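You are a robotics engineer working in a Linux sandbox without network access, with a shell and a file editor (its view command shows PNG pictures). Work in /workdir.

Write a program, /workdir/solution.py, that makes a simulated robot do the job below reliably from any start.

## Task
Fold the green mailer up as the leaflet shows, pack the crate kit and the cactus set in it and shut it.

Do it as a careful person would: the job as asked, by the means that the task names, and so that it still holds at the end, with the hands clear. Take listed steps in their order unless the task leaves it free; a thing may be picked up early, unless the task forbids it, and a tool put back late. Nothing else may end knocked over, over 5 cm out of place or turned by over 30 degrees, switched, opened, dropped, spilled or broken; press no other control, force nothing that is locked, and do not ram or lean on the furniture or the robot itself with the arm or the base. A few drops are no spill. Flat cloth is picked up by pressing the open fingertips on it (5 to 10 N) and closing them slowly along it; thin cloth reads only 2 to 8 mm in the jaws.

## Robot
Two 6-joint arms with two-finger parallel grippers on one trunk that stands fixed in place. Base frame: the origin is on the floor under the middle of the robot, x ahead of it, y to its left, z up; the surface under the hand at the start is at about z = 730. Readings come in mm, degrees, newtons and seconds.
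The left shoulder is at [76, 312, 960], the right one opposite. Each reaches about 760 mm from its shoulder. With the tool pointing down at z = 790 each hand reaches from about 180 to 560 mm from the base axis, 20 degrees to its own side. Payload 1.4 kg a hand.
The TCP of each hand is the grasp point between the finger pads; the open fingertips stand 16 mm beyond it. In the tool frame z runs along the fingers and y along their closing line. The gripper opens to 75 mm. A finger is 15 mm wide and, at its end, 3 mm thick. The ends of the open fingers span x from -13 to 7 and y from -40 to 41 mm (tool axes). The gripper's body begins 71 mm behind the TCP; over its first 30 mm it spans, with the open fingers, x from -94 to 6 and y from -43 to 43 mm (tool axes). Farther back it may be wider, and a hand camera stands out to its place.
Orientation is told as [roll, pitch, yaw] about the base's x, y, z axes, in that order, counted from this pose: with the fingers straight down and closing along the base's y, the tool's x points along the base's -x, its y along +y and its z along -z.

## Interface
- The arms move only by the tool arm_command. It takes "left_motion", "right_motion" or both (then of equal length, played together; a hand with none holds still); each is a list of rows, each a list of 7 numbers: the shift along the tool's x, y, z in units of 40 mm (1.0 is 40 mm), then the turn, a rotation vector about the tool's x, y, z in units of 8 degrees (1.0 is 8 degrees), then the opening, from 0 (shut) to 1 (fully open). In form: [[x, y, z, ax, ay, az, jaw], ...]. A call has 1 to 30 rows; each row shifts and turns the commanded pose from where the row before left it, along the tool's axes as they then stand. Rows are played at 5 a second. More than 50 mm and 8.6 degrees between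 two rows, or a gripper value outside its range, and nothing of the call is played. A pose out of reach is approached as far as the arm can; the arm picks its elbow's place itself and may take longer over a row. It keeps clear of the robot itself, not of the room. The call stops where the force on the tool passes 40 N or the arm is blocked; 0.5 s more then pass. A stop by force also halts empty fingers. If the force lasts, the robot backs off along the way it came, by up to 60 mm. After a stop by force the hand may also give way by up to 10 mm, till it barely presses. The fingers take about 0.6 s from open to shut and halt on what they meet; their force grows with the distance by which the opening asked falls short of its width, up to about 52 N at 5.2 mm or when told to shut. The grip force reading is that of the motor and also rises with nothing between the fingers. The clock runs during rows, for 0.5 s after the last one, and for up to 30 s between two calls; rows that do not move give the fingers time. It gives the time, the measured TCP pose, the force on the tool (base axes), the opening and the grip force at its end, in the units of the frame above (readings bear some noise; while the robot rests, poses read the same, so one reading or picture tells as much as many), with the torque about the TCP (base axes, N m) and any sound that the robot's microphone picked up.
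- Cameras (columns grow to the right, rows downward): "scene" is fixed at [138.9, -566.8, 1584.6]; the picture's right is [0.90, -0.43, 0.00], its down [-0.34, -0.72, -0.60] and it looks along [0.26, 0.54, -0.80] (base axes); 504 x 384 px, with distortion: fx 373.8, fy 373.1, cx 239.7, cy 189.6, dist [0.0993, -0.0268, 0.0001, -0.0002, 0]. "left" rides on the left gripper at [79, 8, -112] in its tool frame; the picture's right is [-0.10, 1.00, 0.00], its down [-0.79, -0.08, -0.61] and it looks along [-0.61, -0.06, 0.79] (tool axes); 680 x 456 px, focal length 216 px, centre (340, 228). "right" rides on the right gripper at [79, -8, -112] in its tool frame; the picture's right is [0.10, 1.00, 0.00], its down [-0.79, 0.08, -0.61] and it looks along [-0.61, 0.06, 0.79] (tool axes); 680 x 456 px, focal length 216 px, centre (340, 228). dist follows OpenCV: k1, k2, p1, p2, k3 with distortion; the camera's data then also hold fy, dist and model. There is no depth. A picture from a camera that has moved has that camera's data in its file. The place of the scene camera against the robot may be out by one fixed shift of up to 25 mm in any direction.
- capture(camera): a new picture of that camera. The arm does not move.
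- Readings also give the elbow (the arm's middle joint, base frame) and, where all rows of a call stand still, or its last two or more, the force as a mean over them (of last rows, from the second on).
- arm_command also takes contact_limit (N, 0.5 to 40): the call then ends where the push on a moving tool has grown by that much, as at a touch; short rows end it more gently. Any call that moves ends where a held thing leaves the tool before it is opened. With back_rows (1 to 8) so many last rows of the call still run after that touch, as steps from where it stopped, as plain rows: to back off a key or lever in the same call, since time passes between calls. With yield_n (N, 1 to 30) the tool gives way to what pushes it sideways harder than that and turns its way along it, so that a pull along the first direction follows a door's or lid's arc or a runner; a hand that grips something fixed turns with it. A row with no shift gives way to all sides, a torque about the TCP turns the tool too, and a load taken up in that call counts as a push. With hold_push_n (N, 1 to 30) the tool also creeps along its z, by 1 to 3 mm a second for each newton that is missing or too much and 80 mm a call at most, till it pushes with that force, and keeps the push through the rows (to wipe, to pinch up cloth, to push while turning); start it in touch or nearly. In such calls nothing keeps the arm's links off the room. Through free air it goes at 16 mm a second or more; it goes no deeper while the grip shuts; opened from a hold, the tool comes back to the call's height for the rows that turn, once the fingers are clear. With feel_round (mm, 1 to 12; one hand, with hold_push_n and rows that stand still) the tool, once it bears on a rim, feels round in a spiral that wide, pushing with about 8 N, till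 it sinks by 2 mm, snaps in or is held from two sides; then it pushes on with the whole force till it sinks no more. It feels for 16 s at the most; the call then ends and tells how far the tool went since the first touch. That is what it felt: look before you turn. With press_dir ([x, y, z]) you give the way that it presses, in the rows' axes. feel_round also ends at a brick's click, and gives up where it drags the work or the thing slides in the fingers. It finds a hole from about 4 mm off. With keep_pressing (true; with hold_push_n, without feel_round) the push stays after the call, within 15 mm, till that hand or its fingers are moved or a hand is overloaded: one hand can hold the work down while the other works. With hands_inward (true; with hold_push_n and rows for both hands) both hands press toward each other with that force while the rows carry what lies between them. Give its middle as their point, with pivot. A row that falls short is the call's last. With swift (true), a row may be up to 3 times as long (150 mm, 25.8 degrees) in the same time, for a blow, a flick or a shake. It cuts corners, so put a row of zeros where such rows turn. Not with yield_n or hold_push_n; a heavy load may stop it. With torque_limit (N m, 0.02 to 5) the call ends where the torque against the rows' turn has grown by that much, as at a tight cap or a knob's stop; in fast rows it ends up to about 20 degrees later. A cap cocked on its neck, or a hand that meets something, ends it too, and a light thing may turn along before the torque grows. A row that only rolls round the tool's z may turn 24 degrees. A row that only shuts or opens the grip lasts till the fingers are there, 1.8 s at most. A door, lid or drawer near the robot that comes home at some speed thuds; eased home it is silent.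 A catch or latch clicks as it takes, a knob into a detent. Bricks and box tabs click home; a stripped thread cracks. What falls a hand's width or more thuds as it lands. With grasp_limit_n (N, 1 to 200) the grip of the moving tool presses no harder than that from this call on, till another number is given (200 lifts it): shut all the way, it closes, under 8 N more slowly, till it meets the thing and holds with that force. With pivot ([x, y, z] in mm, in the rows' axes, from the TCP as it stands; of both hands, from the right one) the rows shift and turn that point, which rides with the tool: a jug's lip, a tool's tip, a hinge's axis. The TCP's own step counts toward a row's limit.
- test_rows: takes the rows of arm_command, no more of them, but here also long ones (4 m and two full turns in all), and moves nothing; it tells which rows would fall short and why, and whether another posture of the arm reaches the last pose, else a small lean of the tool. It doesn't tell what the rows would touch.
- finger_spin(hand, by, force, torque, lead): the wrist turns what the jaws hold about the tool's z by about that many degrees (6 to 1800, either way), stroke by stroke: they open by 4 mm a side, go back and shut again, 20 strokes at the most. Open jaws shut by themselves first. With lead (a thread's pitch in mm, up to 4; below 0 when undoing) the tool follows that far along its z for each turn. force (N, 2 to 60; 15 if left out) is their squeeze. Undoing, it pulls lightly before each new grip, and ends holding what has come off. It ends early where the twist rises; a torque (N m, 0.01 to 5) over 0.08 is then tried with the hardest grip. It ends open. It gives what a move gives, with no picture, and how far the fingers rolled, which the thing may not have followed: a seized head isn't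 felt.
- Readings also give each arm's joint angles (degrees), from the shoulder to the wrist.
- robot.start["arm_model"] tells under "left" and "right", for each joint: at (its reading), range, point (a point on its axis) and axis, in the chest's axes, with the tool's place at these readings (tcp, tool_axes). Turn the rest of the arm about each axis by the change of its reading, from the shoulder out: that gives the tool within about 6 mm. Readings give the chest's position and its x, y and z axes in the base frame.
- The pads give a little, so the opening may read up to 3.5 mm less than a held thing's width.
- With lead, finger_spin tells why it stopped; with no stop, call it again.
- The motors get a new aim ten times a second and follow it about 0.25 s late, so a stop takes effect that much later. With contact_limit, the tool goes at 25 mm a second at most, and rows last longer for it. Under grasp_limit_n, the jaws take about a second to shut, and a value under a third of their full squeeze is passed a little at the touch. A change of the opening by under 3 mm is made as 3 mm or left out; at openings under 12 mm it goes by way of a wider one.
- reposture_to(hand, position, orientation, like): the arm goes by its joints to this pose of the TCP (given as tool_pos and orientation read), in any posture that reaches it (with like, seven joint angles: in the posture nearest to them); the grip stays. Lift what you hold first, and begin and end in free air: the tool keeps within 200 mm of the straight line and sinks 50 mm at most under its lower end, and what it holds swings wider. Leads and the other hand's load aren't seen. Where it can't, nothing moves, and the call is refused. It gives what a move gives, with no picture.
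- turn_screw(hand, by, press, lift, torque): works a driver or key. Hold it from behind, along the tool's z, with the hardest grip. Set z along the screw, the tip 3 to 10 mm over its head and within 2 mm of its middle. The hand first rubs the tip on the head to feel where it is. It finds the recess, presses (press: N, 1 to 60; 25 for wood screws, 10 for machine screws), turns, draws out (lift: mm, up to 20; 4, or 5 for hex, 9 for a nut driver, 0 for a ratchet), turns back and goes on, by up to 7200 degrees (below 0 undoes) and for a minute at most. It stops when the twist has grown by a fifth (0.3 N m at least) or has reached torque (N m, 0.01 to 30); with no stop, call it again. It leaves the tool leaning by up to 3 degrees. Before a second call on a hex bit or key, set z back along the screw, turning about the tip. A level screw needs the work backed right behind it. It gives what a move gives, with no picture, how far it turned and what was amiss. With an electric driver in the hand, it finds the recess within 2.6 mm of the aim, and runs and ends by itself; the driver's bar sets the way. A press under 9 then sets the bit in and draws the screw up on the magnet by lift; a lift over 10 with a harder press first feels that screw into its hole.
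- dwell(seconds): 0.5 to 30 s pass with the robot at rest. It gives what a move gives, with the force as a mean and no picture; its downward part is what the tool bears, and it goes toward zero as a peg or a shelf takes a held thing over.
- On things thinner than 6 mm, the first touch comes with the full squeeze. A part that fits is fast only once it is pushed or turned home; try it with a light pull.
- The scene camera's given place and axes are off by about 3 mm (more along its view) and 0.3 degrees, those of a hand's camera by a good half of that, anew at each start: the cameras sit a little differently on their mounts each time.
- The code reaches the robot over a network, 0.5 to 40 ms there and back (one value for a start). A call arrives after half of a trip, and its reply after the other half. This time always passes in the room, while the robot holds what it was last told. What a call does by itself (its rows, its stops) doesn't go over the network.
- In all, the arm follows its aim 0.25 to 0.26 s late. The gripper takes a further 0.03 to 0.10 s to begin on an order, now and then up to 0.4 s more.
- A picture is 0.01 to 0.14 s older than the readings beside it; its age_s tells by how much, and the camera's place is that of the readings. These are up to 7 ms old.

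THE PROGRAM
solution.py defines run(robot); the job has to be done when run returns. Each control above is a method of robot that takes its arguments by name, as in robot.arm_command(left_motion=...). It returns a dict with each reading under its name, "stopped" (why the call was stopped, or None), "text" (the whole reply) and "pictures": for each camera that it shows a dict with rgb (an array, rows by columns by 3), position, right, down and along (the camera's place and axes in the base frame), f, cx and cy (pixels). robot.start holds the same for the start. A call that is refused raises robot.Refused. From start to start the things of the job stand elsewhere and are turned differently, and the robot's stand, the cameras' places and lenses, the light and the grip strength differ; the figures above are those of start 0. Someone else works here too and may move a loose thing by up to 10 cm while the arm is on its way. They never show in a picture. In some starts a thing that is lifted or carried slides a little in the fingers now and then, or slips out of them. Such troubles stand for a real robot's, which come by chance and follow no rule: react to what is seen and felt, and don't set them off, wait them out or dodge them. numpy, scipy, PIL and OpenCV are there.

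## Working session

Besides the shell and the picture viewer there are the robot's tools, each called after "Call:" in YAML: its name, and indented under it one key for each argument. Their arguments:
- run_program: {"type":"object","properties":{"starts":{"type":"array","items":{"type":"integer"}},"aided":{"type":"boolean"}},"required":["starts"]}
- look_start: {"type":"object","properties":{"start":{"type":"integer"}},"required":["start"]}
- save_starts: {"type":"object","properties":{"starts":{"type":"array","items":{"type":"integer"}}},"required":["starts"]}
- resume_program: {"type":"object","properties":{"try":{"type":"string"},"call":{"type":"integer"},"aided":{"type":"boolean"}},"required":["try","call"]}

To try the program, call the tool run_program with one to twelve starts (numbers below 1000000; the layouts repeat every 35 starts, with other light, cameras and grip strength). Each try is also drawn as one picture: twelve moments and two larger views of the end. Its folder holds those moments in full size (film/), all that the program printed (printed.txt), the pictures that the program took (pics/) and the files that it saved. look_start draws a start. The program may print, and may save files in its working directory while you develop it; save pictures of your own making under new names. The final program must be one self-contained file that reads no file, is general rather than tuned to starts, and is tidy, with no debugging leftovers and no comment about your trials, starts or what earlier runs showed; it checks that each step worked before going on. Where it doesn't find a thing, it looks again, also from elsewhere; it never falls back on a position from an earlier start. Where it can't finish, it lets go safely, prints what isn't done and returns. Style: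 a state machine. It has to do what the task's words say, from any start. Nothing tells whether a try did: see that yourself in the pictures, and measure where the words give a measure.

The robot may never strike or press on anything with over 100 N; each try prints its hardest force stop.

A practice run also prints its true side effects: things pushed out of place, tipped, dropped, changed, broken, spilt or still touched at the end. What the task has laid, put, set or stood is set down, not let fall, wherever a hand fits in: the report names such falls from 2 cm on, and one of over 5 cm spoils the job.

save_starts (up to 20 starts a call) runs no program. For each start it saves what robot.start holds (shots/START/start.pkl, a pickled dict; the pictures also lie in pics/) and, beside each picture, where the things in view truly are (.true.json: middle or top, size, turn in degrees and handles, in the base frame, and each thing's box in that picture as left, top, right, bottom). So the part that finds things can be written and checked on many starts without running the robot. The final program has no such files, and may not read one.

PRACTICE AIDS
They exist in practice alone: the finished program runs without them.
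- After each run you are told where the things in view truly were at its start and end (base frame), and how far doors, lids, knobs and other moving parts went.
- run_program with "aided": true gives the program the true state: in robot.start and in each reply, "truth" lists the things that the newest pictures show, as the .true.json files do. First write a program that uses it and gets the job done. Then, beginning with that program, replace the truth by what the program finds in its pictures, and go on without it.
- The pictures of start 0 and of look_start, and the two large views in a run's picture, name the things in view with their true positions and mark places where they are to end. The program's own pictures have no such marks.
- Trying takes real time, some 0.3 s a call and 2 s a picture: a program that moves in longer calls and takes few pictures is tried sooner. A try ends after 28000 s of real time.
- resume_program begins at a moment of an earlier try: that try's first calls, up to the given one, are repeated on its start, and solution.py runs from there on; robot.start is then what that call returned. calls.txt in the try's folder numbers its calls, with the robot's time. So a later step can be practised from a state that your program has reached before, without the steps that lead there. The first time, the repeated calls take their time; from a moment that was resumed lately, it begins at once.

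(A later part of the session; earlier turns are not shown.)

```bash
cd /workdir && ls src && wc -l src/*.py && cat src/a_core.py src/e_hand.py
```

```text
a_core.py
b_view.py
c_model.py
c_pack.py
d_cal.py
dev.py
dry_dev.py
e_hand.py
f_job.py
g_1.py
g_2.py
g_3.py
g_4.py
g_5.py
g_6.py
g_7.py
x.py
   371 src/a_core.py
    99 src/b_view.py
   261 src/c_model.py
    91 src/c_pack.py
    48 src/d_cal.py
    90 src/dev.py
    37 src/dry_dev.py
   142 src/e_hand.py
   106 src/f_job.py
   110 src/g_1.py
    96 src/g_2.py
    62 src/g_3.py
    80 src/g_4.py
   117 src/g_5.py
   113 src/g_6.py
   103 src/g_7.py
    23 src/x.py
  1949 total
"""Folds a roll-end mailer, packs two small boxes in it and shuts it."""
import re
from collections import namedtuple
from functools import partial

import cv2
import numpy as np
from scipy.optimize import least_squares, minimize

# ---------------------------------------------------------------- geometry
TABLE_Z = 730.0
TIP = 16.0  # the fingertips stand this far beyond the TCP
DOWN = np.diag([-1.0, 1.0, -1.0])
EX, EY, EZ = np.eye(3)
HANDS = ("left", "right")


class Trouble(Exception):
    """A step that did not work."""


def vec(*a):
    return np.array(a, float)


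def unit(v):
    v = np.asarray(v, float)
    return v / np.linalg.norm(v)


def rotv(v):
    """Rotation matrix of a rotation vector in radians."""
    return cv2.Rodrigues(np.asarray(v, float))[0]


def logm(R):
    return cv2.Rodrigues(np.ascontiguousarray(R))[0].ravel()


def turn(axis, deg):
    return rotv(np.asarray(axis, float) * np.radians(deg))


def from_rpy(r, p, y):
    return turn(EZ, y) @ turn(EY, p) @ turn(EX, r) @ DOWN


def sin(deg):
    return np.sin(np.radians(deg))


def cos(deg):
    return np.cos(np.radians(deg))


def wrap(deg):
    return (deg + 180.0) % 360.0 - 180.0


def tool_frame(along, back):
    """Tool axes: fingers along `along`, the camera's side toward `back`."""
    z = unit(along)
    x = unit(np.asarray(back, float) - z * (z @ back))
    return np.column_stack([x, np.cross(z, x), z])


# ---------------------------------------------------------------- one arm
JOINTS = [0, 1, 3, 4, 5, 6]
GAIN = vec(80, 80, 80, 10, 10, 10)  # N m per radian
LAG = vec(0.2, 0.6, 0.35, 0.25, 0.35, 0.3)  # degrees that friction holds a joint back
# calibration: joint offsets, camera shift and turn, sag under weight, backlash
CAL_MEAN = np.r_[np.zeros(12), 0, 0.03, 0.08, 0.35, 0.1, 0, -0.12, np.zeros(5)]
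CAL_SPREAD = np.r_[[2.0] * 6, [1.5] * 3, [0.2] * 3, 0.01, 0.03, 0.06, 0.2, 0.2, 0.01, [0.08] * 6]


class Arm:
    """Kinematics of one arm, with the difference between read and true pose."""

    def __init__(self, start, side):
        model = start["arm_model"][side]
        chest = np.array(start["chest position"], float)
        self.side = side
        self.sign = 1 if side == "left" else -1
        self.q0 = np.array(model["at"])[JOINTS]
        self.limits = np.array(model["range"])[JOINTS]
        self.points = np.array(model["point"])[JOINTS] + chest
        self.axes = np.array([unit(a) for a in np.array(model["axis"])[JOINTS]])
        self.tcp0 = np.array(model["tcp"]) + chest
        u, _, vt = np.linalg.svd(np.array(model["tool_axes"]).T)
        self.rot0 = u @ vt
        self.cal = CAL_MEAN.copy()
        self.way = np.zeros(6)  # the way that each joint last went
        self.lag = np.array([-LAG, LAG])
        self.jaw = 1.0
        self.q = self.q0.copy()
        self.read(start)
        self.sync()

    def chain(self, q):
        R, t = np.eye(3), np.zeros(3)
        points, axes = np.zeros((6, 3)), np.zeros((6, 3))
        for i in range(6):
            points[i], axes[i] = R @ self.points[i] + t, R @ self.axes[i]
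            step = rotv(self.axes[i] * np.radians(q[i] - self.q0[i]))
            t = t + R @ (self.points[i] - step @ self.points[i])
            R = R @ step
        return R @ self.tcp0 + t, R @ self.rot0, points, axes

    def fk(self, q):
        return self.chain(q)[:2]

    def ik(self, p, R, q=None):
        """Joint angles for a TCP pose, or None."""
        if q is None:
            d = p - self.points[0]
            q = vec(-self.sign * np.degrees(np.arctan2(d[1], d[0])), 45, 70, 50, 90, 0)
            Rq = self.fk(q)[1]
            q[5] = self.sign * np.degrees(np.arctan2(R[:, 0] @ Rq[:, 1], R[:, 0] @ Rq[:, 0])) * (Rq[:, 2] @ self.chain(q)[3][5]) * self.sign
        q = np.array(q, float)
        for _ in range(40):
            pc, Rc, points, axes = self.chain(q)
            err = np.r_[p - pc, 200 * logm(R @ Rc.T)]
            if np.abs(err).max() < 0.02:
                return q
            jac = np.vstack([np.cross(axes, pc - points).T, 200 * axes.T])
            dq = np.degrees(np.linalg.solve(jac.T @ jac + 25 * np.eye(6), jac.T @ err))
            q = q + dq * min(1.0, 25 / np.abs(dq).max())
        return None

    def margin(self, q):
        """Degrees from the nearest joint limit."""
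        if q is None:
            return -99.0
        return min((q - self.limits[:, 0]).min(), (self.limits[:, 1] - q).min())

    def weight_torque(self, q):
        p, R, pts, axes = self.chain(q)
        middles = [(pts[1] + pts[2]) / 2, (pts[2] + pts[3]) / 2, pts[4], p - R @ vec(40, 0, 110)]
        torque = np.zeros(6)
        for middle, kg, n in zip(middles, (1.3, 1.0, 0.8, 0.7), (2, 3, 4, 6)):
            d = middle - pts[:n]
            torque[:n] += 0.0098 * kg * (d[:, 0] * axes[:n, 1] - d[:, 1] * axes[:n, 0])
        return torque

    def slack(self, q, way, cal=None, torque=None):
        """True minus read joint angles."""
        cal = self.cal if cal is None else cal
        torque = self.weight_torque(q) if torque is None else torque
        return cal[:6] + cal[12:18] * torque + cal[18:24] * way

    def read(self, reply):
        s = self.side
        self.read_pose = np.array(reply[s + "_tool_pos"], float), from_rpy(*reply[s + "_orientation"])
        rough = np.array(reply[s + "_joint angles"], float)[JOINTS]
        fine = self.ik(*self.read_pose, rough)
        self.q = rough if fine is None else (rough + fine) / 2
        self.gap = reply[s + "_finger_gap"]
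        self.force = np.array(reply[s + "_wrist_force"], float)

    def sync(self):
        """Takes the commanded pose to be where the arm is."""
        self.cmd = self.read_pose
        self.q_cmd = self.q.copy()
        self.q_aim = self.q.copy()
        self.push = np.zeros(4)
        self.trim = np.zeros(6)  # how far the commands lead, to bear an unforeseen load

    def pose(self):
        """True place of the fingertips and the tool's axes."""
        return self.pose_at(self.q)

    def pose_at(self, q):
        p, R = self.fk(q + self.slack(q, self.way))
        return p + TIP * R[:, 2], R

    def aim(self):
        return self.pose_at(self.q_aim)

    def hulls(self, whole):
        """Corner points of convex pieces that enclose the hand, or the whole arm."""
        tip, R = self.pose()

        def slab(x0, x1, y0, y1, z):
            return [tip + R @ vec(x, y, -z) for x in (x0, x1) for y in (y0, y1)]

        half = self.gap / 2
        out = [slab(-96, 8, -46, 46, 85) + slab(-96, 8, -46, 46, 120), slab(-80, -8, -36, 36, 120) + slab(-80, -8, -36, 36, 175)]
        for s in (-1, 1):
            knee = slab(-28, 7, s * half, s * (half + 13), 35)
            out += [slab(-8, 7, s * half, s * (half + 4), -1) + knee, knee + slab(-90, 7, s * half * 0.3, s * (half * 0.3 + 34), 85)]
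        if whole:
            out.append(slab(-20, 102, -24, 24, 112) + slab(-20, 102, -24, 24, 160))
            joints = self.chain(self.q + self.cal[:6])[2]
            ball = 55 * np.vstack([np.eye(3), -np.eye(3), np.mgrid[-1:2:2, -1:2:2, -1:2:2].reshape(3, -1).T * 0.58])
            out += [np.vstack([a + ball, b + ball]) for a, b in zip(joints, joints[1:])]
        return [np.array(points) for points in out]

    def solve(self, tip, R, q=None):
        """Joint readings at which the fingertips truly have this pose, or None."""
        q = self.ik(tip - TIP * R[:, 2], R, q)
        if q is None:
            return None
        return q - self.slack(q - self.slack(q, self.way), self.way)

    def reach(self, tip, R):
        return self.margin(self.solve(tip, R))

    def reaching(self, tip, pitch=0.0, twist=np.eye(3)):
        """Tool axes that point away from the shoulder, pitched no farther than it takes to get there; or None."""
        bearing = np.degrees(np.arctan2(*(tip - self.points[0])[1::-1]))
        tools = (turn(EZ, bearing) @ turn(EY, pitch - more) @ twist @ DOWN for more in range(0, 65, 5))
        return next((R for R in tools if self.reach(tip, R) > 8), None)

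    def row(self, q, push, jaw, assist=1.0):
        """The next row: aims at joint angles q, ahead of friction, pushing with `push` newtons."""
        self.way = np.clip(self.way + (q - self.q_aim) / 0.1, -1, 1)
        self.q_aim, self.push, self.jaw = q, push, jaw
        lag = self.lag.mean(0) + assist * self.way * (self.lag[1] - self.lag[0]) / 2
        return self.row_to(q + lag + self.trim + self.wind_up(q, push))

    def wind_up(self, q, push):
        if not push.any():
            return np.zeros(6)
        p, R, points, axes = self.chain(q)
        spot = p + TIP * R[:, 2] + push[3] * R[:, 1]
        return np.degrees(np.cross(axes, spot - points) @ push[:3] / 1000 / GAIN)

    def row_to(self, q_cmd):
        q_cmd = np.clip(q_cmd, self.limits[:, 0] + 0.5, self.limits[:, 1] - 0.5)
        p0, R0 = self.cmd
        p, R = self.fk(q_cmd)
        shift, spin = R0.T @ (p - p0), np.degrees(logm(R0.T @ R))
        share = min(1.0, 49 / max(np.linalg.norm(shift), 1e-9), 8.5 / max(np.linalg.norm(spin), 1e-9))
        shift, spin = shift * share, spin * share
        self.cmd = p0 + R0 @ shift, R0 @ rotv(np.radians(spin))
        self.q_cmd = q_cmd
        return [float(x) for x in (*(shift / 40), *(spin / 8), self.jaw)]

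    def learn_lag(self):
        """At rest in free air: notes how far each joint stays behind its command."""
        seen = self.q_cmd - self.q
        for j in range(6):
            if abs(self.way[j]) > 0.99 and abs(self.q_aim[j] - self.q[j]) < 0.8:
                k = int(self.way[j] > 0)
                self.lag[k, j] += 0.3 * (seen[j] - self.lag[k, j])

    def mend_row(self):
        """A row that takes out what is left between aim and reading."""
        err = self.q_aim - self.q
        q_cmd = self.q_cmd.copy()
        for j in np.flatnonzero(np.abs(err) > vec(0.06, 0.06, 0.07, 0.12, 0.15, 0.3)):
            way = np.sign(err[j])
            mid, half = self.lag[:, j].mean(), (self.lag[1, j] - self.lag[0, j]) / 2
            if way * (self.q_cmd[j] - self.q[j] - mid) > 0.5 * half:
                q_cmd[j] += err[j]
            else:
                q_cmd[j] = self.q_aim[j] + mid + 0.9 * way * half
            self.way[j] = way
        return self.row_to(q_cmd)


class Way:
    """A waypoint: fingertips' place, tool axes, and how to get there."""

    def __init__(self, tip=None, R=None, jaw=None, push=None, speed=30.0, rows=1, joints=False):
        self.tip, self.R, self.jaw, self.push = tip, R, jaw, push
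        self.speed, self.rows, self.joints = speed, rows, joints


# ---------------------------------------------------------------- both arms
class Rig:
    """Plays waypoints on both arms."""

    def __init__(self, robot):
        self.robot = robot
        self.reply = robot.start
        self.arm = {side: Arm(robot.start, side) for side in HANDS}
        self.sounds = []
        self.scene_mend = None

    def plan(self, arm, ways):
        """Joint angles, push and opening for each row of a list of waypoints."""
        steps = []
        q, push, jaw = arm.q_aim, arm.push, arm.jaw
        tip, R = arm.aim()
        for way in ways:
            tip1 = tip if way.tip is None else np.asarray(way.tip, float)
            R1 = R if way.R is None else way.R
            push1 = push if way.push is None else np.r_[way.push, 0.0][:4]
            jaw1 = jaw if way.jaw is None else way.jaw
            spin = logm(R.T @ R1)
            n = max(way.rows, np.linalg.norm(tip1 - tip) / way.speed,
                    np.degrees(np.linalg.norm(spin)) / min(7.0, way.speed * 0.6))
            q_from, q_to = q, arm.solve(tip1, R1) if way.joints else None
            if way.joints:
                if arm.margin(q_to) < 1:
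                    raise Trouble("the %s hand cannot reach %s" % (arm.side, np.round(tip1)))
                poses = [arm.fk(q + (q_to - q) * k / 8) for k in range(9)]
                n = max([n] + [8 * max(np.linalg.norm(b[0] - a[0]) / way.speed,
                                       np.degrees(np.linalg.norm(logm(a[1].T @ b[1]))) / 7)
                               for a, b in zip(poses, poses[1:])])
            n = int(np.ceil(n - 1e-6))
            for k in range(1, n + 1):
                s = k / n
                if way.joints:
                    q = q_from + (q_to - q_from) * s
                elif way.tip is not None or way.R is not None:
                    q = arm.solve(tip + (tip1 - tip) * s, R @ rotv(spin * s), q)
                    if arm.margin(q) < 0.5:
                        raise Trouble("the %s hand cannot reach %s" % (arm.side, np.round(tip1)))
                steps.append((q, push + (push1 - push) * s, jaw + (jaw1 - jaw) * s))
            tip, R, push, jaw = tip1, R1, push1, jaw1
        return steps

    def send(self, rows, **options):
        """Plays rows and tells how many were done: fewer only if the fingers lost touch with something."""
        reply = self.robot.arm_command(**{side + "_motion": r for side, r in rows.items()}, **options)
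        self.reply = reply
        for arm in self.arm.values():
            arm.read(reply)
        self.sounds += [line for line in reply["text"].split("\n") if "sound" in line or "click" in line]
        stop = reply["stopped"] or "".join(str(reply[key]) for key in reply if "reach" in key)
        if not stop:
            return max(len(r) for r in rows.values())
        for side in rows:
            self.arm[side].sync()
        if "left the tool" not in stop:
            raise Trouble("a move was cut short: " + stop)
        return int(re.search(r"stopped in row (\d+)", reply["text"] + "stopped in row 1").group(1)) - 1

    def move(self, left=(), right=(), free=False, carrying=False, **options):
        """Plays the waypoints; `free` says that the hands end in free air, `carrying` that a thing must stay in them."""
        plans = {side: self.plan(self.arm[side], ways) for side, ways in zip(HANDS, (left, right)) if ways}
        first, total, stops = 0, max(len(p) for p in plans.values()), 0
        while first < total:
            count = min(30, total - first)
            rows = {}
            for side, steps in plans.items():
                arm = self.arm[side]
                if first < len(steps):
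                    part = [arm.row(*step) for step in steps[first:first + count]]
                    rows[side] = part + [[0.0] * 6 + [arm.jaw]] * (count - len(part))
            done = self.send(rows, **options)
            first, stops = first + done, stops + (done < count)
            if stops > (0 if carrying else 5):
                raise Trouble("something slipped from the fingers")
        if free:
            for side in plans:
                self.arm[side].learn_lag()

    def go(self, side, *ways, **options):
        self.move(**{side: ways}, **options)

    def settle(self, *sides, within=0.8, tries=3):
        """In free air: corrects until the fingertips are where they were aimed."""
        for _ in range(tries):
            off = [s for s in sides if np.linalg.norm(self.arm[s].pose()[0] - self.arm[s].aim()[0]) > within]
            if not off:
                return
            self.send({s: [self.arm[s].mend_row()] for s in off})

    def wait(self, seconds):
        reply = self.robot.dwell(seconds=seconds)
        for arm in self.arm.values():
            arm.read(reply)

    def picture(self, name):
        return self.robot.capture(camera=name)["pictures"][name]

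    def look(self, name):
        return View(name, self.picture(name), self.arm, self.scene_mend)


# ---------------------------------------------------------------- a hand at work on the mailer
OPEN = 75.0
NO_PUSH = (0, 0, 0)


def lean(pitch=0.0, roll=0.0, spin=0.0):
    """Tool axes in a hand's own box axes: the body leans to the front by pitch and outward by roll;
    spin takes the camera from the front to the outside."""
    return turn(EY, roll) @ turn(EX, pitch) @ turn(EZ, spin) @ tool_frame(-EZ, -EY)


def heel(R):
    """How far a fingertip's lowest corner lies under its middle."""
    return 6.0 * abs(R[2, 0]) + 3.0 * abs(R[2, 1])


def bear(R, force):
    """A push on the table that leans a little the way the fingers point, which the wrist bears more stiffly."""
    return force * vec(0.4 * R[0, 2], 0.4 * R[1, 2], -1)


class Hand:
    """Moves one arm in the mailer's axes, with u counted toward the arm's own side."""

    def __init__(self, rig, side, box):
        self.rig, self.side, self.box = rig, side, box
        self.arm = rig.arm[side]
        self.flip = vec(SIGN[side], 1, 1)
        self.R, self.gap = lean(), OPEN
        self.rest = vec(270, self.arm.sign * 380, 900)

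    def to(self, spot=None, R=None, gap=None, push=None, finger=0, shut=False, **how):
        """A waypoint for the fingertips' middle, or for the outer (1) or inner (-1) finger's pad."""
        self.R = self.R if R is None else R
        self.gap = self.gap if gap is None else gap
        way = Way(jaw=0.0 if shut else None if gap is None else min(1.0, gap / OPEN), **how)
        if spot is not None:
            way.tip = self.box.at(*(self.flip * (spot + self.R[:, 1] * finger * self.gap / 2)))
            way.R = self.box.R @ (self.flip[:, None] * self.R * vec(1, self.flip[0], 1))
        if push is not None:
            way.push = np.r_[self.box.toward(*(self.flip * push)), -self.flip[0] * finger * self.gap / 2]
        return way

    def on(self, name, u, v, off=0.0, angles=()):
        """A point `off` mm outside a panel's outer face, and the way into that face; u, v as on the flat blank."""
        R, p = Mailer((0, 0, 0), {**self.box.angle, **dict(angles)}).frames()[name]
        return self.flip * (R @ (self.flip * (u, v, -off)) + p - TABLE_Z * EZ), self.flip * R[:, 2]

    def go(self, *ways, **options):
        self.rig.go(self.side, *ways, **options)

    def where(self, finger=0):
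        tip, R = self.arm.pose()
        return self.flip * self.box.local(tip - R[:, 1] * self.flip[0] * finger * self.arm.gap / 2)

    def axes(self):
        """The tool's true axes, in the hand's own box axes."""
        return self.flip[:, None] * (self.box.R.T @ self.arm.pose()[1]) * vec(1, self.flip[0], 1)

    def trace(self, ways, step=2):
        """Follows waypoints under load, leaning harder where the tool stays behind."""
        arm = self.arm
        for k in range(0, len(ways), step):
            self.go(*ways[k:k + step])
            most = np.degrees(vec(3.0, 3.0, 3.0, 1.2, 1.0, 0.4) / GAIN)
            arm.trim = np.clip(arm.trim + 0.6 * (arm.q_aim - arm.q), -most, most)

    def follow(self, ways, within=5.0, tries=3):
        """Goes from waypoint to waypoint under load, each till it is reached; tells how far off the last one it is."""
        for way in ways:
            for _ in range(tries):
                self.trace([way])
                off = np.linalg.norm(self.arm.pose()[0] - way.tip)
                if off < within:
                    break
        return off

    def ease(self):
        """Stops pushing."""
        self.arm.trim = np.zeros(6)
        self.go(self.to(push=NO_PUSH, rows=2))

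    def rise(self, height):
        """Stops pushing and goes straight up to this height, if it is lower."""
        self.arm.trim = np.zeros(6)
        tip = self.arm.aim()[0]
        top = vec(*tip[:2], max(tip[2], TABLE_Z + height))
        return [Way(push=NO_PUSH, rows=2 if self.arm.push.any() else 1), Way(top, speed=15)]

    def back(self, distance):
        """A waypoint straight back along the fingers from where the hand is aimed."""
        tip, R = self.arm.aim()
        return Way(tip - distance * R[:, 2], speed=15)

    def travel(self, spot, R, gap, height, finger=0):
        """Waypoints up to a height, across, and to a place in free air."""
        over = self.to(vec(spot[0], spot[1], max(height, spot[2])), R, gap, finger=finger)
        over.joints = np.linalg.norm(over.tip - self.arm.aim()[0]) > 150
        return self.rise(height) + [over, self.to(spot, finger=finger, speed=15)]

    def press(self, u, v, R, gap, force, height=40):
        """Presses the card on the table."""
        w = CARD + heel(R)
        self.go(*self.travel(vec(u, v, w + 12), R, gap, height), self.to(vec(u, v, w), speed=5),
                self.to(push=bear(R, force), rows=3))

    def parked(self):
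        return np.linalg.norm(self.arm.aim()[0] - self.rest) < 30

    def park(self, height=120):
        if not self.parked():
            self.go(*self.rise(height), Way(self.rest, DOWN, joints=True), free=True)

    def peel(self, crease, way, length, R, top, press):
        """Raises a flat flap: one finger stands by its crease, the other pinches its edge, and the hand rolls."""
        way, inset = vec(*way, 0), 9.0
        axis, span = np.cross(way, EZ), length + inset
        foot = 1 if R[:, 1] @ way > 0 else -1
        pivot = vec(*crease, CARD + heel(R)) - inset * way
        level = turn(axis, -1 - np.degrees(CARD / span)) @ R
        push = bear(R, press) - 0.3 * press * way
        self.go(*self.travel(pivot + 6 * EZ, level, span + 6, 40, foot), free=True)
        self.rig.settle(self.side)
        self.go(self.to(pivot, finger=foot, speed=4), self.to(push=bear(R, press), finger=0.6 * foot, rows=3))
        self.go(self.to(pivot, gap=span, finger=foot, shut=True), self.to(push=push, finger=0.6 * foot, rows=6),
                grasp_limit_n=0.38 * press)
        rep("pinch %.1f" % self.rig.reply[self.side + "_grasp_force"], self, finger=foot)
        ways = []
        for angle in np.linspace(0, top, 7):
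            chord = vec(inset + length * cos(angle), length * sin(angle))
            rolled = turn(axis, np.degrees(np.arctan2(*chord[::-1]))) @ level
            ways.append(self.to(pivot + EZ * 2 * sin(angle), rolled, np.hypot(*chord), push, foot, shut=True, speed=10))
        self.go(*ways)
        rep("rolled", self, finger=foot)
        held = self.arm.gap > span - 16
        if held:
            self.rig.wait(4)
        self.go(self.to(push=bear(R, press), finger=foot, gap=min(OPEN, span + 8)), self.to(rows=3), self.to(push=NO_PUSH, rows=3),
                self.to(pivot + 45 * EZ, turn(axis, 0.5 * top) @ R, finger=foot, speed=15), grasp_limit_n=200)
        return held
```

```bash
cd /workdir && cat src/f_job.py src/g_1*.py src/g_2*.py
```

```text
# ---------------------------------------------------------------- the job
# Calibration views: shift from the blank's middle (ahead, to the own side, up), then roll, pitch and spin.
VIEWS = [(0, 110, 110, 0, -20, -60), (-20, 40, 60, 15, -20, -20), (0, -30, 70, -20, -25, 20),
         (20, 20, 110, 0, -5, 60), (70, 60, 60, 25, -25, 50), (-50, 130, 50, -25, 0, 0), (40, 120, 130, 20, -35, -40)]
MIDDLE = (0, 60, 0)
HOME = (402, 0, -90)  # where both hands reach all of the standing mailer
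# A state of the job: what it does, the creases that it moves, the test that it worked, and how often it may be tried.
State = namedtuple("State", "name action ranges worked tries", defaults=(None, None, 4))


class Job:
    def __init__(self, robot):
        self.rig = Rig(robot)
        self.mishaps = (Trouble, robot.Refused)
        self.box = Mailer((420, 0, 0))
        self.packs, self.flat_place = packs(), None
        self.locked, self.packed = set(), []
        self.set_down = None  # while something is held aloft: the hand, and the waypoints that put it down
        self.left, self.right = (Hand(self.rig, side, self.box) for side in HANDS)

    def pair(self, side):
        """The hand on that side, and the other one."""
        return (self.left, self.right) if side == "left" else (self.right, self.left)

    def find(self):
        homes = {hand.side: [Way(hand.rest, DOWN, jaw=0, joints=True)] for hand in (self.left, self.right)}
        self.rig.move(**homes, free=True)
        self.rig.scene_mend = None
        view = self.rig.look("scene")
        self.box.search([view], 250, 180)
        if self.box.fit([view]) < LIKELY:
            self.look_around()
        first = Mailer(self.box.place)
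        self.calibrate()
        after, view = Mailer(first.place), View("scene", self.rig.picture("scene"), self.rig.arm)
        after.search([view], 120, 30)
        after.fit([view])
        note("stayed", first.place, after.place)
        if np.abs((after.place - first.place) * (1, 1, 3)).max() > 10:
            raise Trouble("the blank moved while it was measured")
        self.flat_place = vec(np.clip(self.box.at(*MIDDLE)[0] - 60, 340, 395), 0, -90)

    def look_around(self):
        """Searches the whole table for the mailer with the hands' cameras."""
        for hand in (self.left, self.right):
            hand.go(*hand.rise(170), Way(vec(400, 170 * hand.arm.sign, 930), from_rpy(0, -10, 0), joints=True), free=True)
            view, seen = self.rig.look(hand.side), Mailer((420, 0, 0), self.box.angle)
            hand.park()
            seen.search([view], 250, 180)
            if seen.fit([view]) > LIKELY:
                self.box.place = seen.place
                return
        raise Trouble("the mailer is not in sight")

    def calibrate(self):
        shots, touches = [], []
        for hand in (self.left, self.right):
            arm, s = hand.arm, hand.arm.sign
            for dx, dy, dz, roll, pitch, spin in VIEWS:
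                tip = np.maximum(self.box.at(0, 0, dz), (350, -999, 0)) + vec(dx, s * dy, 0)
                R = arm.reaching(tip, pitch, turn(EX, s * roll) @ turn(EZ, s * spin))
                if R is None:
                    continue
                hand.go(Way(tip, R, joints=True), free=True)
                view, seen = self.rig.look(hand.side), Mailer(self.box.place)
                seen.search([view], 60, 12)
                matches = lock_on(view, seen)
                if matches:
                    shots.append((view, matches))
            self.box.place = calibrate(self.rig.arm, shots, touches, self.box.place)[0]
            for ahead, aside, spin in ((0, 40, -25), (-10, 110, 30)):
                spot = self.card_near(np.maximum(self.box.at(0, 0, 0), (350, -999, 0)) + vec(ahead, s * aside, 0))
                R = arm.reaching(spot + 30 * EZ, 0, turn(EZ, s * spin))
                if R is None:
                    continue
                hand.go(Way(spot + 30 * EZ, R, joints=True), Way(spot - 10 * EZ, speed=8))
                touches.append((hand.side, arm.q.copy(), arm.way.copy(), TABLE_Z + CARD + heel(R) - 0.25 * arm.force[2]))
                hand.go(Way(spot + 30 * EZ))
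            hand.park(60)
        self.box.place, misfit = calibrate(self.rig.arm, shots, touches, self.box.place)
        note("calibrated", len(shots), misfit, self.box.place)
        view = self.rig.look("scene")
        R, p = view.R, view.p
        seen = Mailer(self.box.place)
        seen.search([view], 60, 6)
        seen.fit([view])
        view.p = p + self.box.at(0, 0, 0) - seen.at(0, 0, 0)
        if lock_on(view, self.box, shift=15, tilt=1.5):
            self.rig.scene_mend = view.R @ R.T, view.p - p

    def card_near(self, point):
        """The nearest place that is well inside the flat blank."""
        u, v, _ = self.box.local(point)
        spots = [self.box.at(np.clip(u, -180, 180), np.clip(v, -25, 25), 0),
                 self.box.at(np.clip(u, -55, 55), np.clip(v, -80, 220), 0)]
        return min(spots, key=lambda p: np.linalg.norm(p - point))

    def observe(self, cameras, ranges=(), shift=10.0):
        """Takes pictures and finds the mailer's place and the creases named in `ranges`."""
        views = [self.rig.look(name) for name in cameras]
        note("before", views=views, job=self, quiet=True)
        share = self.box.locate(views, dict(ranges), shift, SURE if len(views) > 1 else LIKELY + 0.05)
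        note("seen", "".join(c[0] for c in cameras), share, job=self, ranges=ranges)
        return share

    def stroke(self, strokes, gap, press, jaw_yaw=None):
        """Of several paths on the table, slides the fingertips along the one that a hand reaches best."""
        choices = []
        for path in strokes:
            for hand in (self.left, self.right):
                for yaw in range(-45, 46, 45):
                    for pitch in (-30, -20, -10, 0, 10):
                        R = from_rpy(0, pitch, yaw)
                        margin = min(hand.arm.reach(p, R) for p in (path[0], path[-1]))
                        cost = 0.1 * abs(pitch) + 0.02 * abs(yaw) + 0.02 * abs(path[0][0] - 330) - 0.01 * hand.arm.sign * path[0][1]
                        choices.append((min(margin, 15) - cost, len(choices), hand, R, path))
        _, _, hand, R, path = max(choices)
        path = [p + EZ * heel(R) for p in path]
        (self.left if hand is self.right else self.right).park()
        push = np.r_[unit(path[-1] - path[0])[:2] * 0.35 * press, -press]
        hand.go(*hand.rise(40), Way(path[0] + 40 * EZ, R, jaw=gap / OPEN, joints=True), Way(path[0], speed=10),
                Way(push=(0, 0, -press), rows=3))
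        note("R", R[:, 2] * 100, R[:, 1] * 100, path[0], hand.arm.lag.ravel())
        rep("down", hand)
        hand.go(*[Way(p, push=push, speed=8) for p in path[1:]], Way(rows=1))
        rep("slid", hand)
        here = np.r_[hand.arm.pose()[0][:2], path[-1][2]]
        hand.go(Way(here, push=(0, 0, -0.7 * press), rows=2), Way(push=NO_PUSH, rows=2), Way(here + 110 * EZ, speed=20), free=True)
        return hand

    def drag(self, shift):
        """Drags the blank under two fingertips, which slip a little."""
        shift = np.r_[shift, 0] * min(1.1, 90 / np.linalg.norm(shift))
        first = self.box.at(0, 10, CARD) - shift / 4
        hand = self.stroke([[first, first + shift]], 70, 12)
        self.box.place = self.box.place + shift * 0.75
        return hand

    def swing(self, spin):
        """Turns the blank by pushing the long edge of a side wall."""
        box, strokes, s = self.box, [], np.sign(spin)
        for end in (-1, 1):
            centre, spot = box.at(-80 * end, 45, 0), box.at(182 * end, -51 * end * s, 0)
            strokes.append([centre + turn(EZ, t) @ (spot - centre) for t in np.linspace(-2.5 * s, spin, 5)])
        hand = self.stroke(strokes, 0, 4)
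        box.place = box.place + vec(0, 0, spin)
        return hand

    def bring(self, goal, slack=1):
        """Slides the flat blank to a place, turning it about its middle."""
        for _ in range(30):
            spin = wrap(goal[2] - self.box.place[2])
            shift = (Mailer(goal).at(*MIDDLE) - self.box.at(*MIDDLE))[:2]
            if np.linalg.norm(shift) > (30 if abs(spin) > 3 * slack else 12 * slack):
                hand = self.drag(shift)
            elif abs(spin) > 3 * slack:
                hand = self.swing(np.clip(spin, -24, 24))
            else:
                return
            view = self.rig.look(hand.side)
            self.box.search([view], 48, 12)
            share = self.box.fit([view])
            note("moved", share, views=[view], job=self)
            if share < SURE:
                raise Trouble("the blank is not where it was slid to")
        raise Trouble("the blank does not slide into place")

    def fold_front(self):
        if self.box.angle["front"] < 20:
            self.bring(self.flat_place, 2)
        if self.box.angle["front"] < 11:
            self.peel_front()
        self.flip_front()

    def peel_front(self):
        actor, R = self.right, lean(0, 25, 90)
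        self.left.park()
        actor.go(*actor.travel(vec(60, -80, 50), R, OPEN, 60), free=True)
        self.observe(["right"])
        actor.peel((58, -HALF_V), (0, -1), FRONT_V - HALF_V, R, 48, 19)
        self.box.angle["front"] = 14
        self.observe(["right"], {"front": (0, 40)})
        if self.box.angle["front"] < 9:
            raise Trouble("the front wall does not lift")

    def flip_front(self):
        actor, holder, box = self.right, self.left, self.box
        R = lean(8, 28, 90)
        holder.press(60, 24, lean(3), OPEN, 24, 75)

        def contact(angle):
            out, over = vec(0, -cos(angle), sin(angle)), vec(0, sin(angle), cos(angle))
            hinge = vec(60, -HALF_V, CARD / 2)
            if angle < 80:
                spot = hinge + 57.5 * out - 15 * EZ + vec(0, 2, 0)
                spot[2] = max(spot[2], heel(R) + 0.5)
            else:
                spot = hinge + 43 * out - 1.5 * over - EZ * heel(R) * cos(angle)
            return spot, 3.6 * over - out * np.interp(angle, (30, 60), (5, 0))

        first = box.angle["front"]
        spot, push = contact(first)
        actor.go(*actor.travel(spot + vec(0, -7, 0), R, OPEN, 45 + 0.5 * first, -1), actor.to(spot, finger=-1, speed=4),
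                 actor.to(push=vec(0, 5, 0), finger=-1, rows=2))
        rep("at edge", actor, holder, finger=-1)
        angles = [t for t in (25, 35, 45, 55, 65, 80, 95, 110, 125, 140, 150, 166) if t > first]
        actor.go(*[actor.to(spot, R, push=push, finger=-1, speed=8) for spot, push in map(contact, angles)])
        self.rig.wait(15)
        rep("held", actor, holder, finger=-1)
        box.angle["front"] = 85
        actor.go(*[actor.to(contact(t)[0], push=NO_PUSH, finger=-1, speed=12) for t in (140, 120, 100, 80)],
                 actor.to(vec(60, -75, 60), finger=-1))
        holder.park()
        actor.park()

    @staticmethod
    def check_grip(hand, name, least=0.8, most=6.0):
        if not least < hand.arm.gap < most:
            raise Trouble("the fingers missed the " + name)

    def wall_grip(self, hand, u, tip=0.0, shift=(0, 0, 0), **how):
        """A waypoint for fingers on both faces of the front wall, which leans out by `tip` more than at rest."""
        slant = 90 - self.box.angle["front"] + tip
        return hand.to(vec(u, -HALF_V - 28 * sin(slant), CARD / 2 + 28 * cos(slant)) + shift,
                       turn(EX, slant) @ lean(0, 22, 90), **how)

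    def take_wall(self, hand, u):
        hand.go(*hand.travel(vec(u + 15, -HALF_V - 5, 72), lean(4, 22, 90), 40, 75), self.wall_grip(hand, u, speed=10), free=True)
        self.rig.settle(hand.side, within=1.5)
        hand.go(hand.to(gap=0, rows=4), grasp_limit_n=200)
        rep("took", hand)
        self.check_grip(hand, "front wall")

    def fold_back(self):
        self.raise_back()
        self.set_back()

    def raise_back(self):
        actor, holder, box = self.right, self.left, self.box

        def fork(rise, angle, u=72, shift=(0, 0, 0), **how):
            out, share = vec(0, cos(angle), sin(angle)), angle / 90
            hinge = vec(u, -HALF_V, CARD / 2) + 2 * HALF_V * vec(0, cos(rise), sin(rise))
            return actor.to(hinge + 115 * out + shift, tool_frame(-vec(1, -0.2 + 0.1 * share, 0.12 + 0.22 * share), -out), **how)

        up, R, first = vec(0, -15, 70), lean(30), box.angle["back"] + box.angle["lid"] / 2
        actor.park()
        if first < 28:
            self.take_wall(holder, 25)
            box.place = self.flat_place.copy()
            self.set_down = holder, [self.wall_grip(holder, 25, speed=10)]
            holder.go(self.wall_grip(holder, 25, 0, (0, 0, 15), speed=8), self.wall_grip(holder, 25, 29, up, speed=10))
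            actor.go(*actor.rise(110), fork(0, first, 175, up + vec(0, -20, 14), gap=OPEN, joints=True), fork(0, first, 72, up, speed=15))
            actor.go(actor.to(gap=0, rows=4), grasp_limit_n=200)
            self.check_grip(actor, "lid")
            self.rig.move(left=[self.wall_grip(holder, 25, 17, rows=8)], right=[fork(16, 16 + first, rows=8)])
            self.set_down = actor, [fork(0, 22, speed=10)]
            holder.go(holder.to(gap=36, rows=3), self.wall_grip(holder, 40, 17, (0, -10, 45), speed=12),
                      holder.to(vec(20, -25, 80), R, OPEN, speed=15), holder.to(vec(20, -3, 24), speed=12))
            self.rig.move(left=[holder.to(vec(20, -3, CARD + heel(R)), rows=6), holder.to(push=bear(R, 18), rows=3)],
                          right=[fork(0, 31, push=(0, -0.8, 1.4), rows=6), actor.to(rows=3)])
            self.set_down = None
        else:
            holder.press(20, -3, R, OPEN, 18, 85)
            actor.go(*actor.rise(110), fork(0, first, 175, (0, 0, 14), gap=OPEN, joints=True), fork(0, first, speed=15))
        actor.go(*[fork(0, t, shift=5 * vec(0, -sin(t), cos(t)), gap=20, push=1.8 * vec(0, -sin(t), cos(t)), speed=10)
                   for t in (45, 60, 75, 88) if t > min(first, 80)])
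        actor.go(actor.to(gap=0, rows=4))
        rep("up", actor, holder)
        self.check_grip(actor, "lid")
        far = np.linalg.norm(actor.where()[1:] - (HALF_V, CARD / 2))
        box.angle["back"] = 75
        self.rig.move(left=[holder.to(push=NO_PUSH, rows=3), holder.to(vec(30, -25, 85), speed=12), holder.to(vec(90, -40, 200), speed=25)],
                      right=[actor.to(push=NO_PUSH, rows=3)])
        actor.go(actor.to(actor.where() + vec(0, -5, 25), push=NO_PUSH, speed=10))
        out = -actor.axes()[:, 0]
        spot = (actor.where() + (140 - far) * unit(out * (0, 1, 1))) * (0, 1, 1) + 15 * EX
        self.take_lid(holder, spot, np.degrees(np.arctan2(out[2], out[1])))
        actor.go(actor.to(gap=45, push=NO_PUSH, rows=3), actor.back(90))
        actor.park()

    def take_lid(self, hand, spot, angle):
        """Grips the standing lid from above, over the tuck flap."""
        R = turn(EX, angle - 90) @ lean(0, 34, 90)
        hand.go(*hand.travel(spot - 90 * R[:, 2], R, OPEN, 200), hand.to(spot, speed=15), free=True)
        hand.go(hand.to(gap=0, rows=4))
        rep("lid", hand)
        self.check_grip(hand, "lid")

    def set_back(self, top=144):
        """Tips the gripped lid over the base, which bears on the table, until the back crease has set."""
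        hand, box = self.left, self.box

        def tipped(rise, wall, load, **how):
            lid = wall + 7 * load
            spot = vec(15, -HALF_V, CARD / 2) + sum(r * vec(0, cos(t), sin(t)) for r, t in ((97, rise), (58, wall), (82, lid)))
            return hand.to(spot, turn(EX, lid - 90) @ lean(0, 34, 90), push=(0, 0, -2.5 * load), **how)

        box.place = vec(*HOME)
        self.set_down = hand, [tipped(1, 86, 0, speed=10)]
        hand.go(tipped(45, 98, 0, speed=10), tipped(60, 120, 0, speed=10))
        for rise, wall in ((40, 124), (20, 128), (0, 132), (0, top)):
            hand.go(tipped(rise, wall, 1, speed=8))
        self.rig.wait(15)
        rep("held", hand)
        box.angle["back"] = 85
        hand.go(tipped(0, 120, 0.6, speed=10), tipped(1, 100, 0.3, speed=10), tipped(1, 86, 0, speed=10))
        self.set_down = None
        hand.go(hand.to(gap=50, rows=3), hand.back(85))
        hand.park()
```

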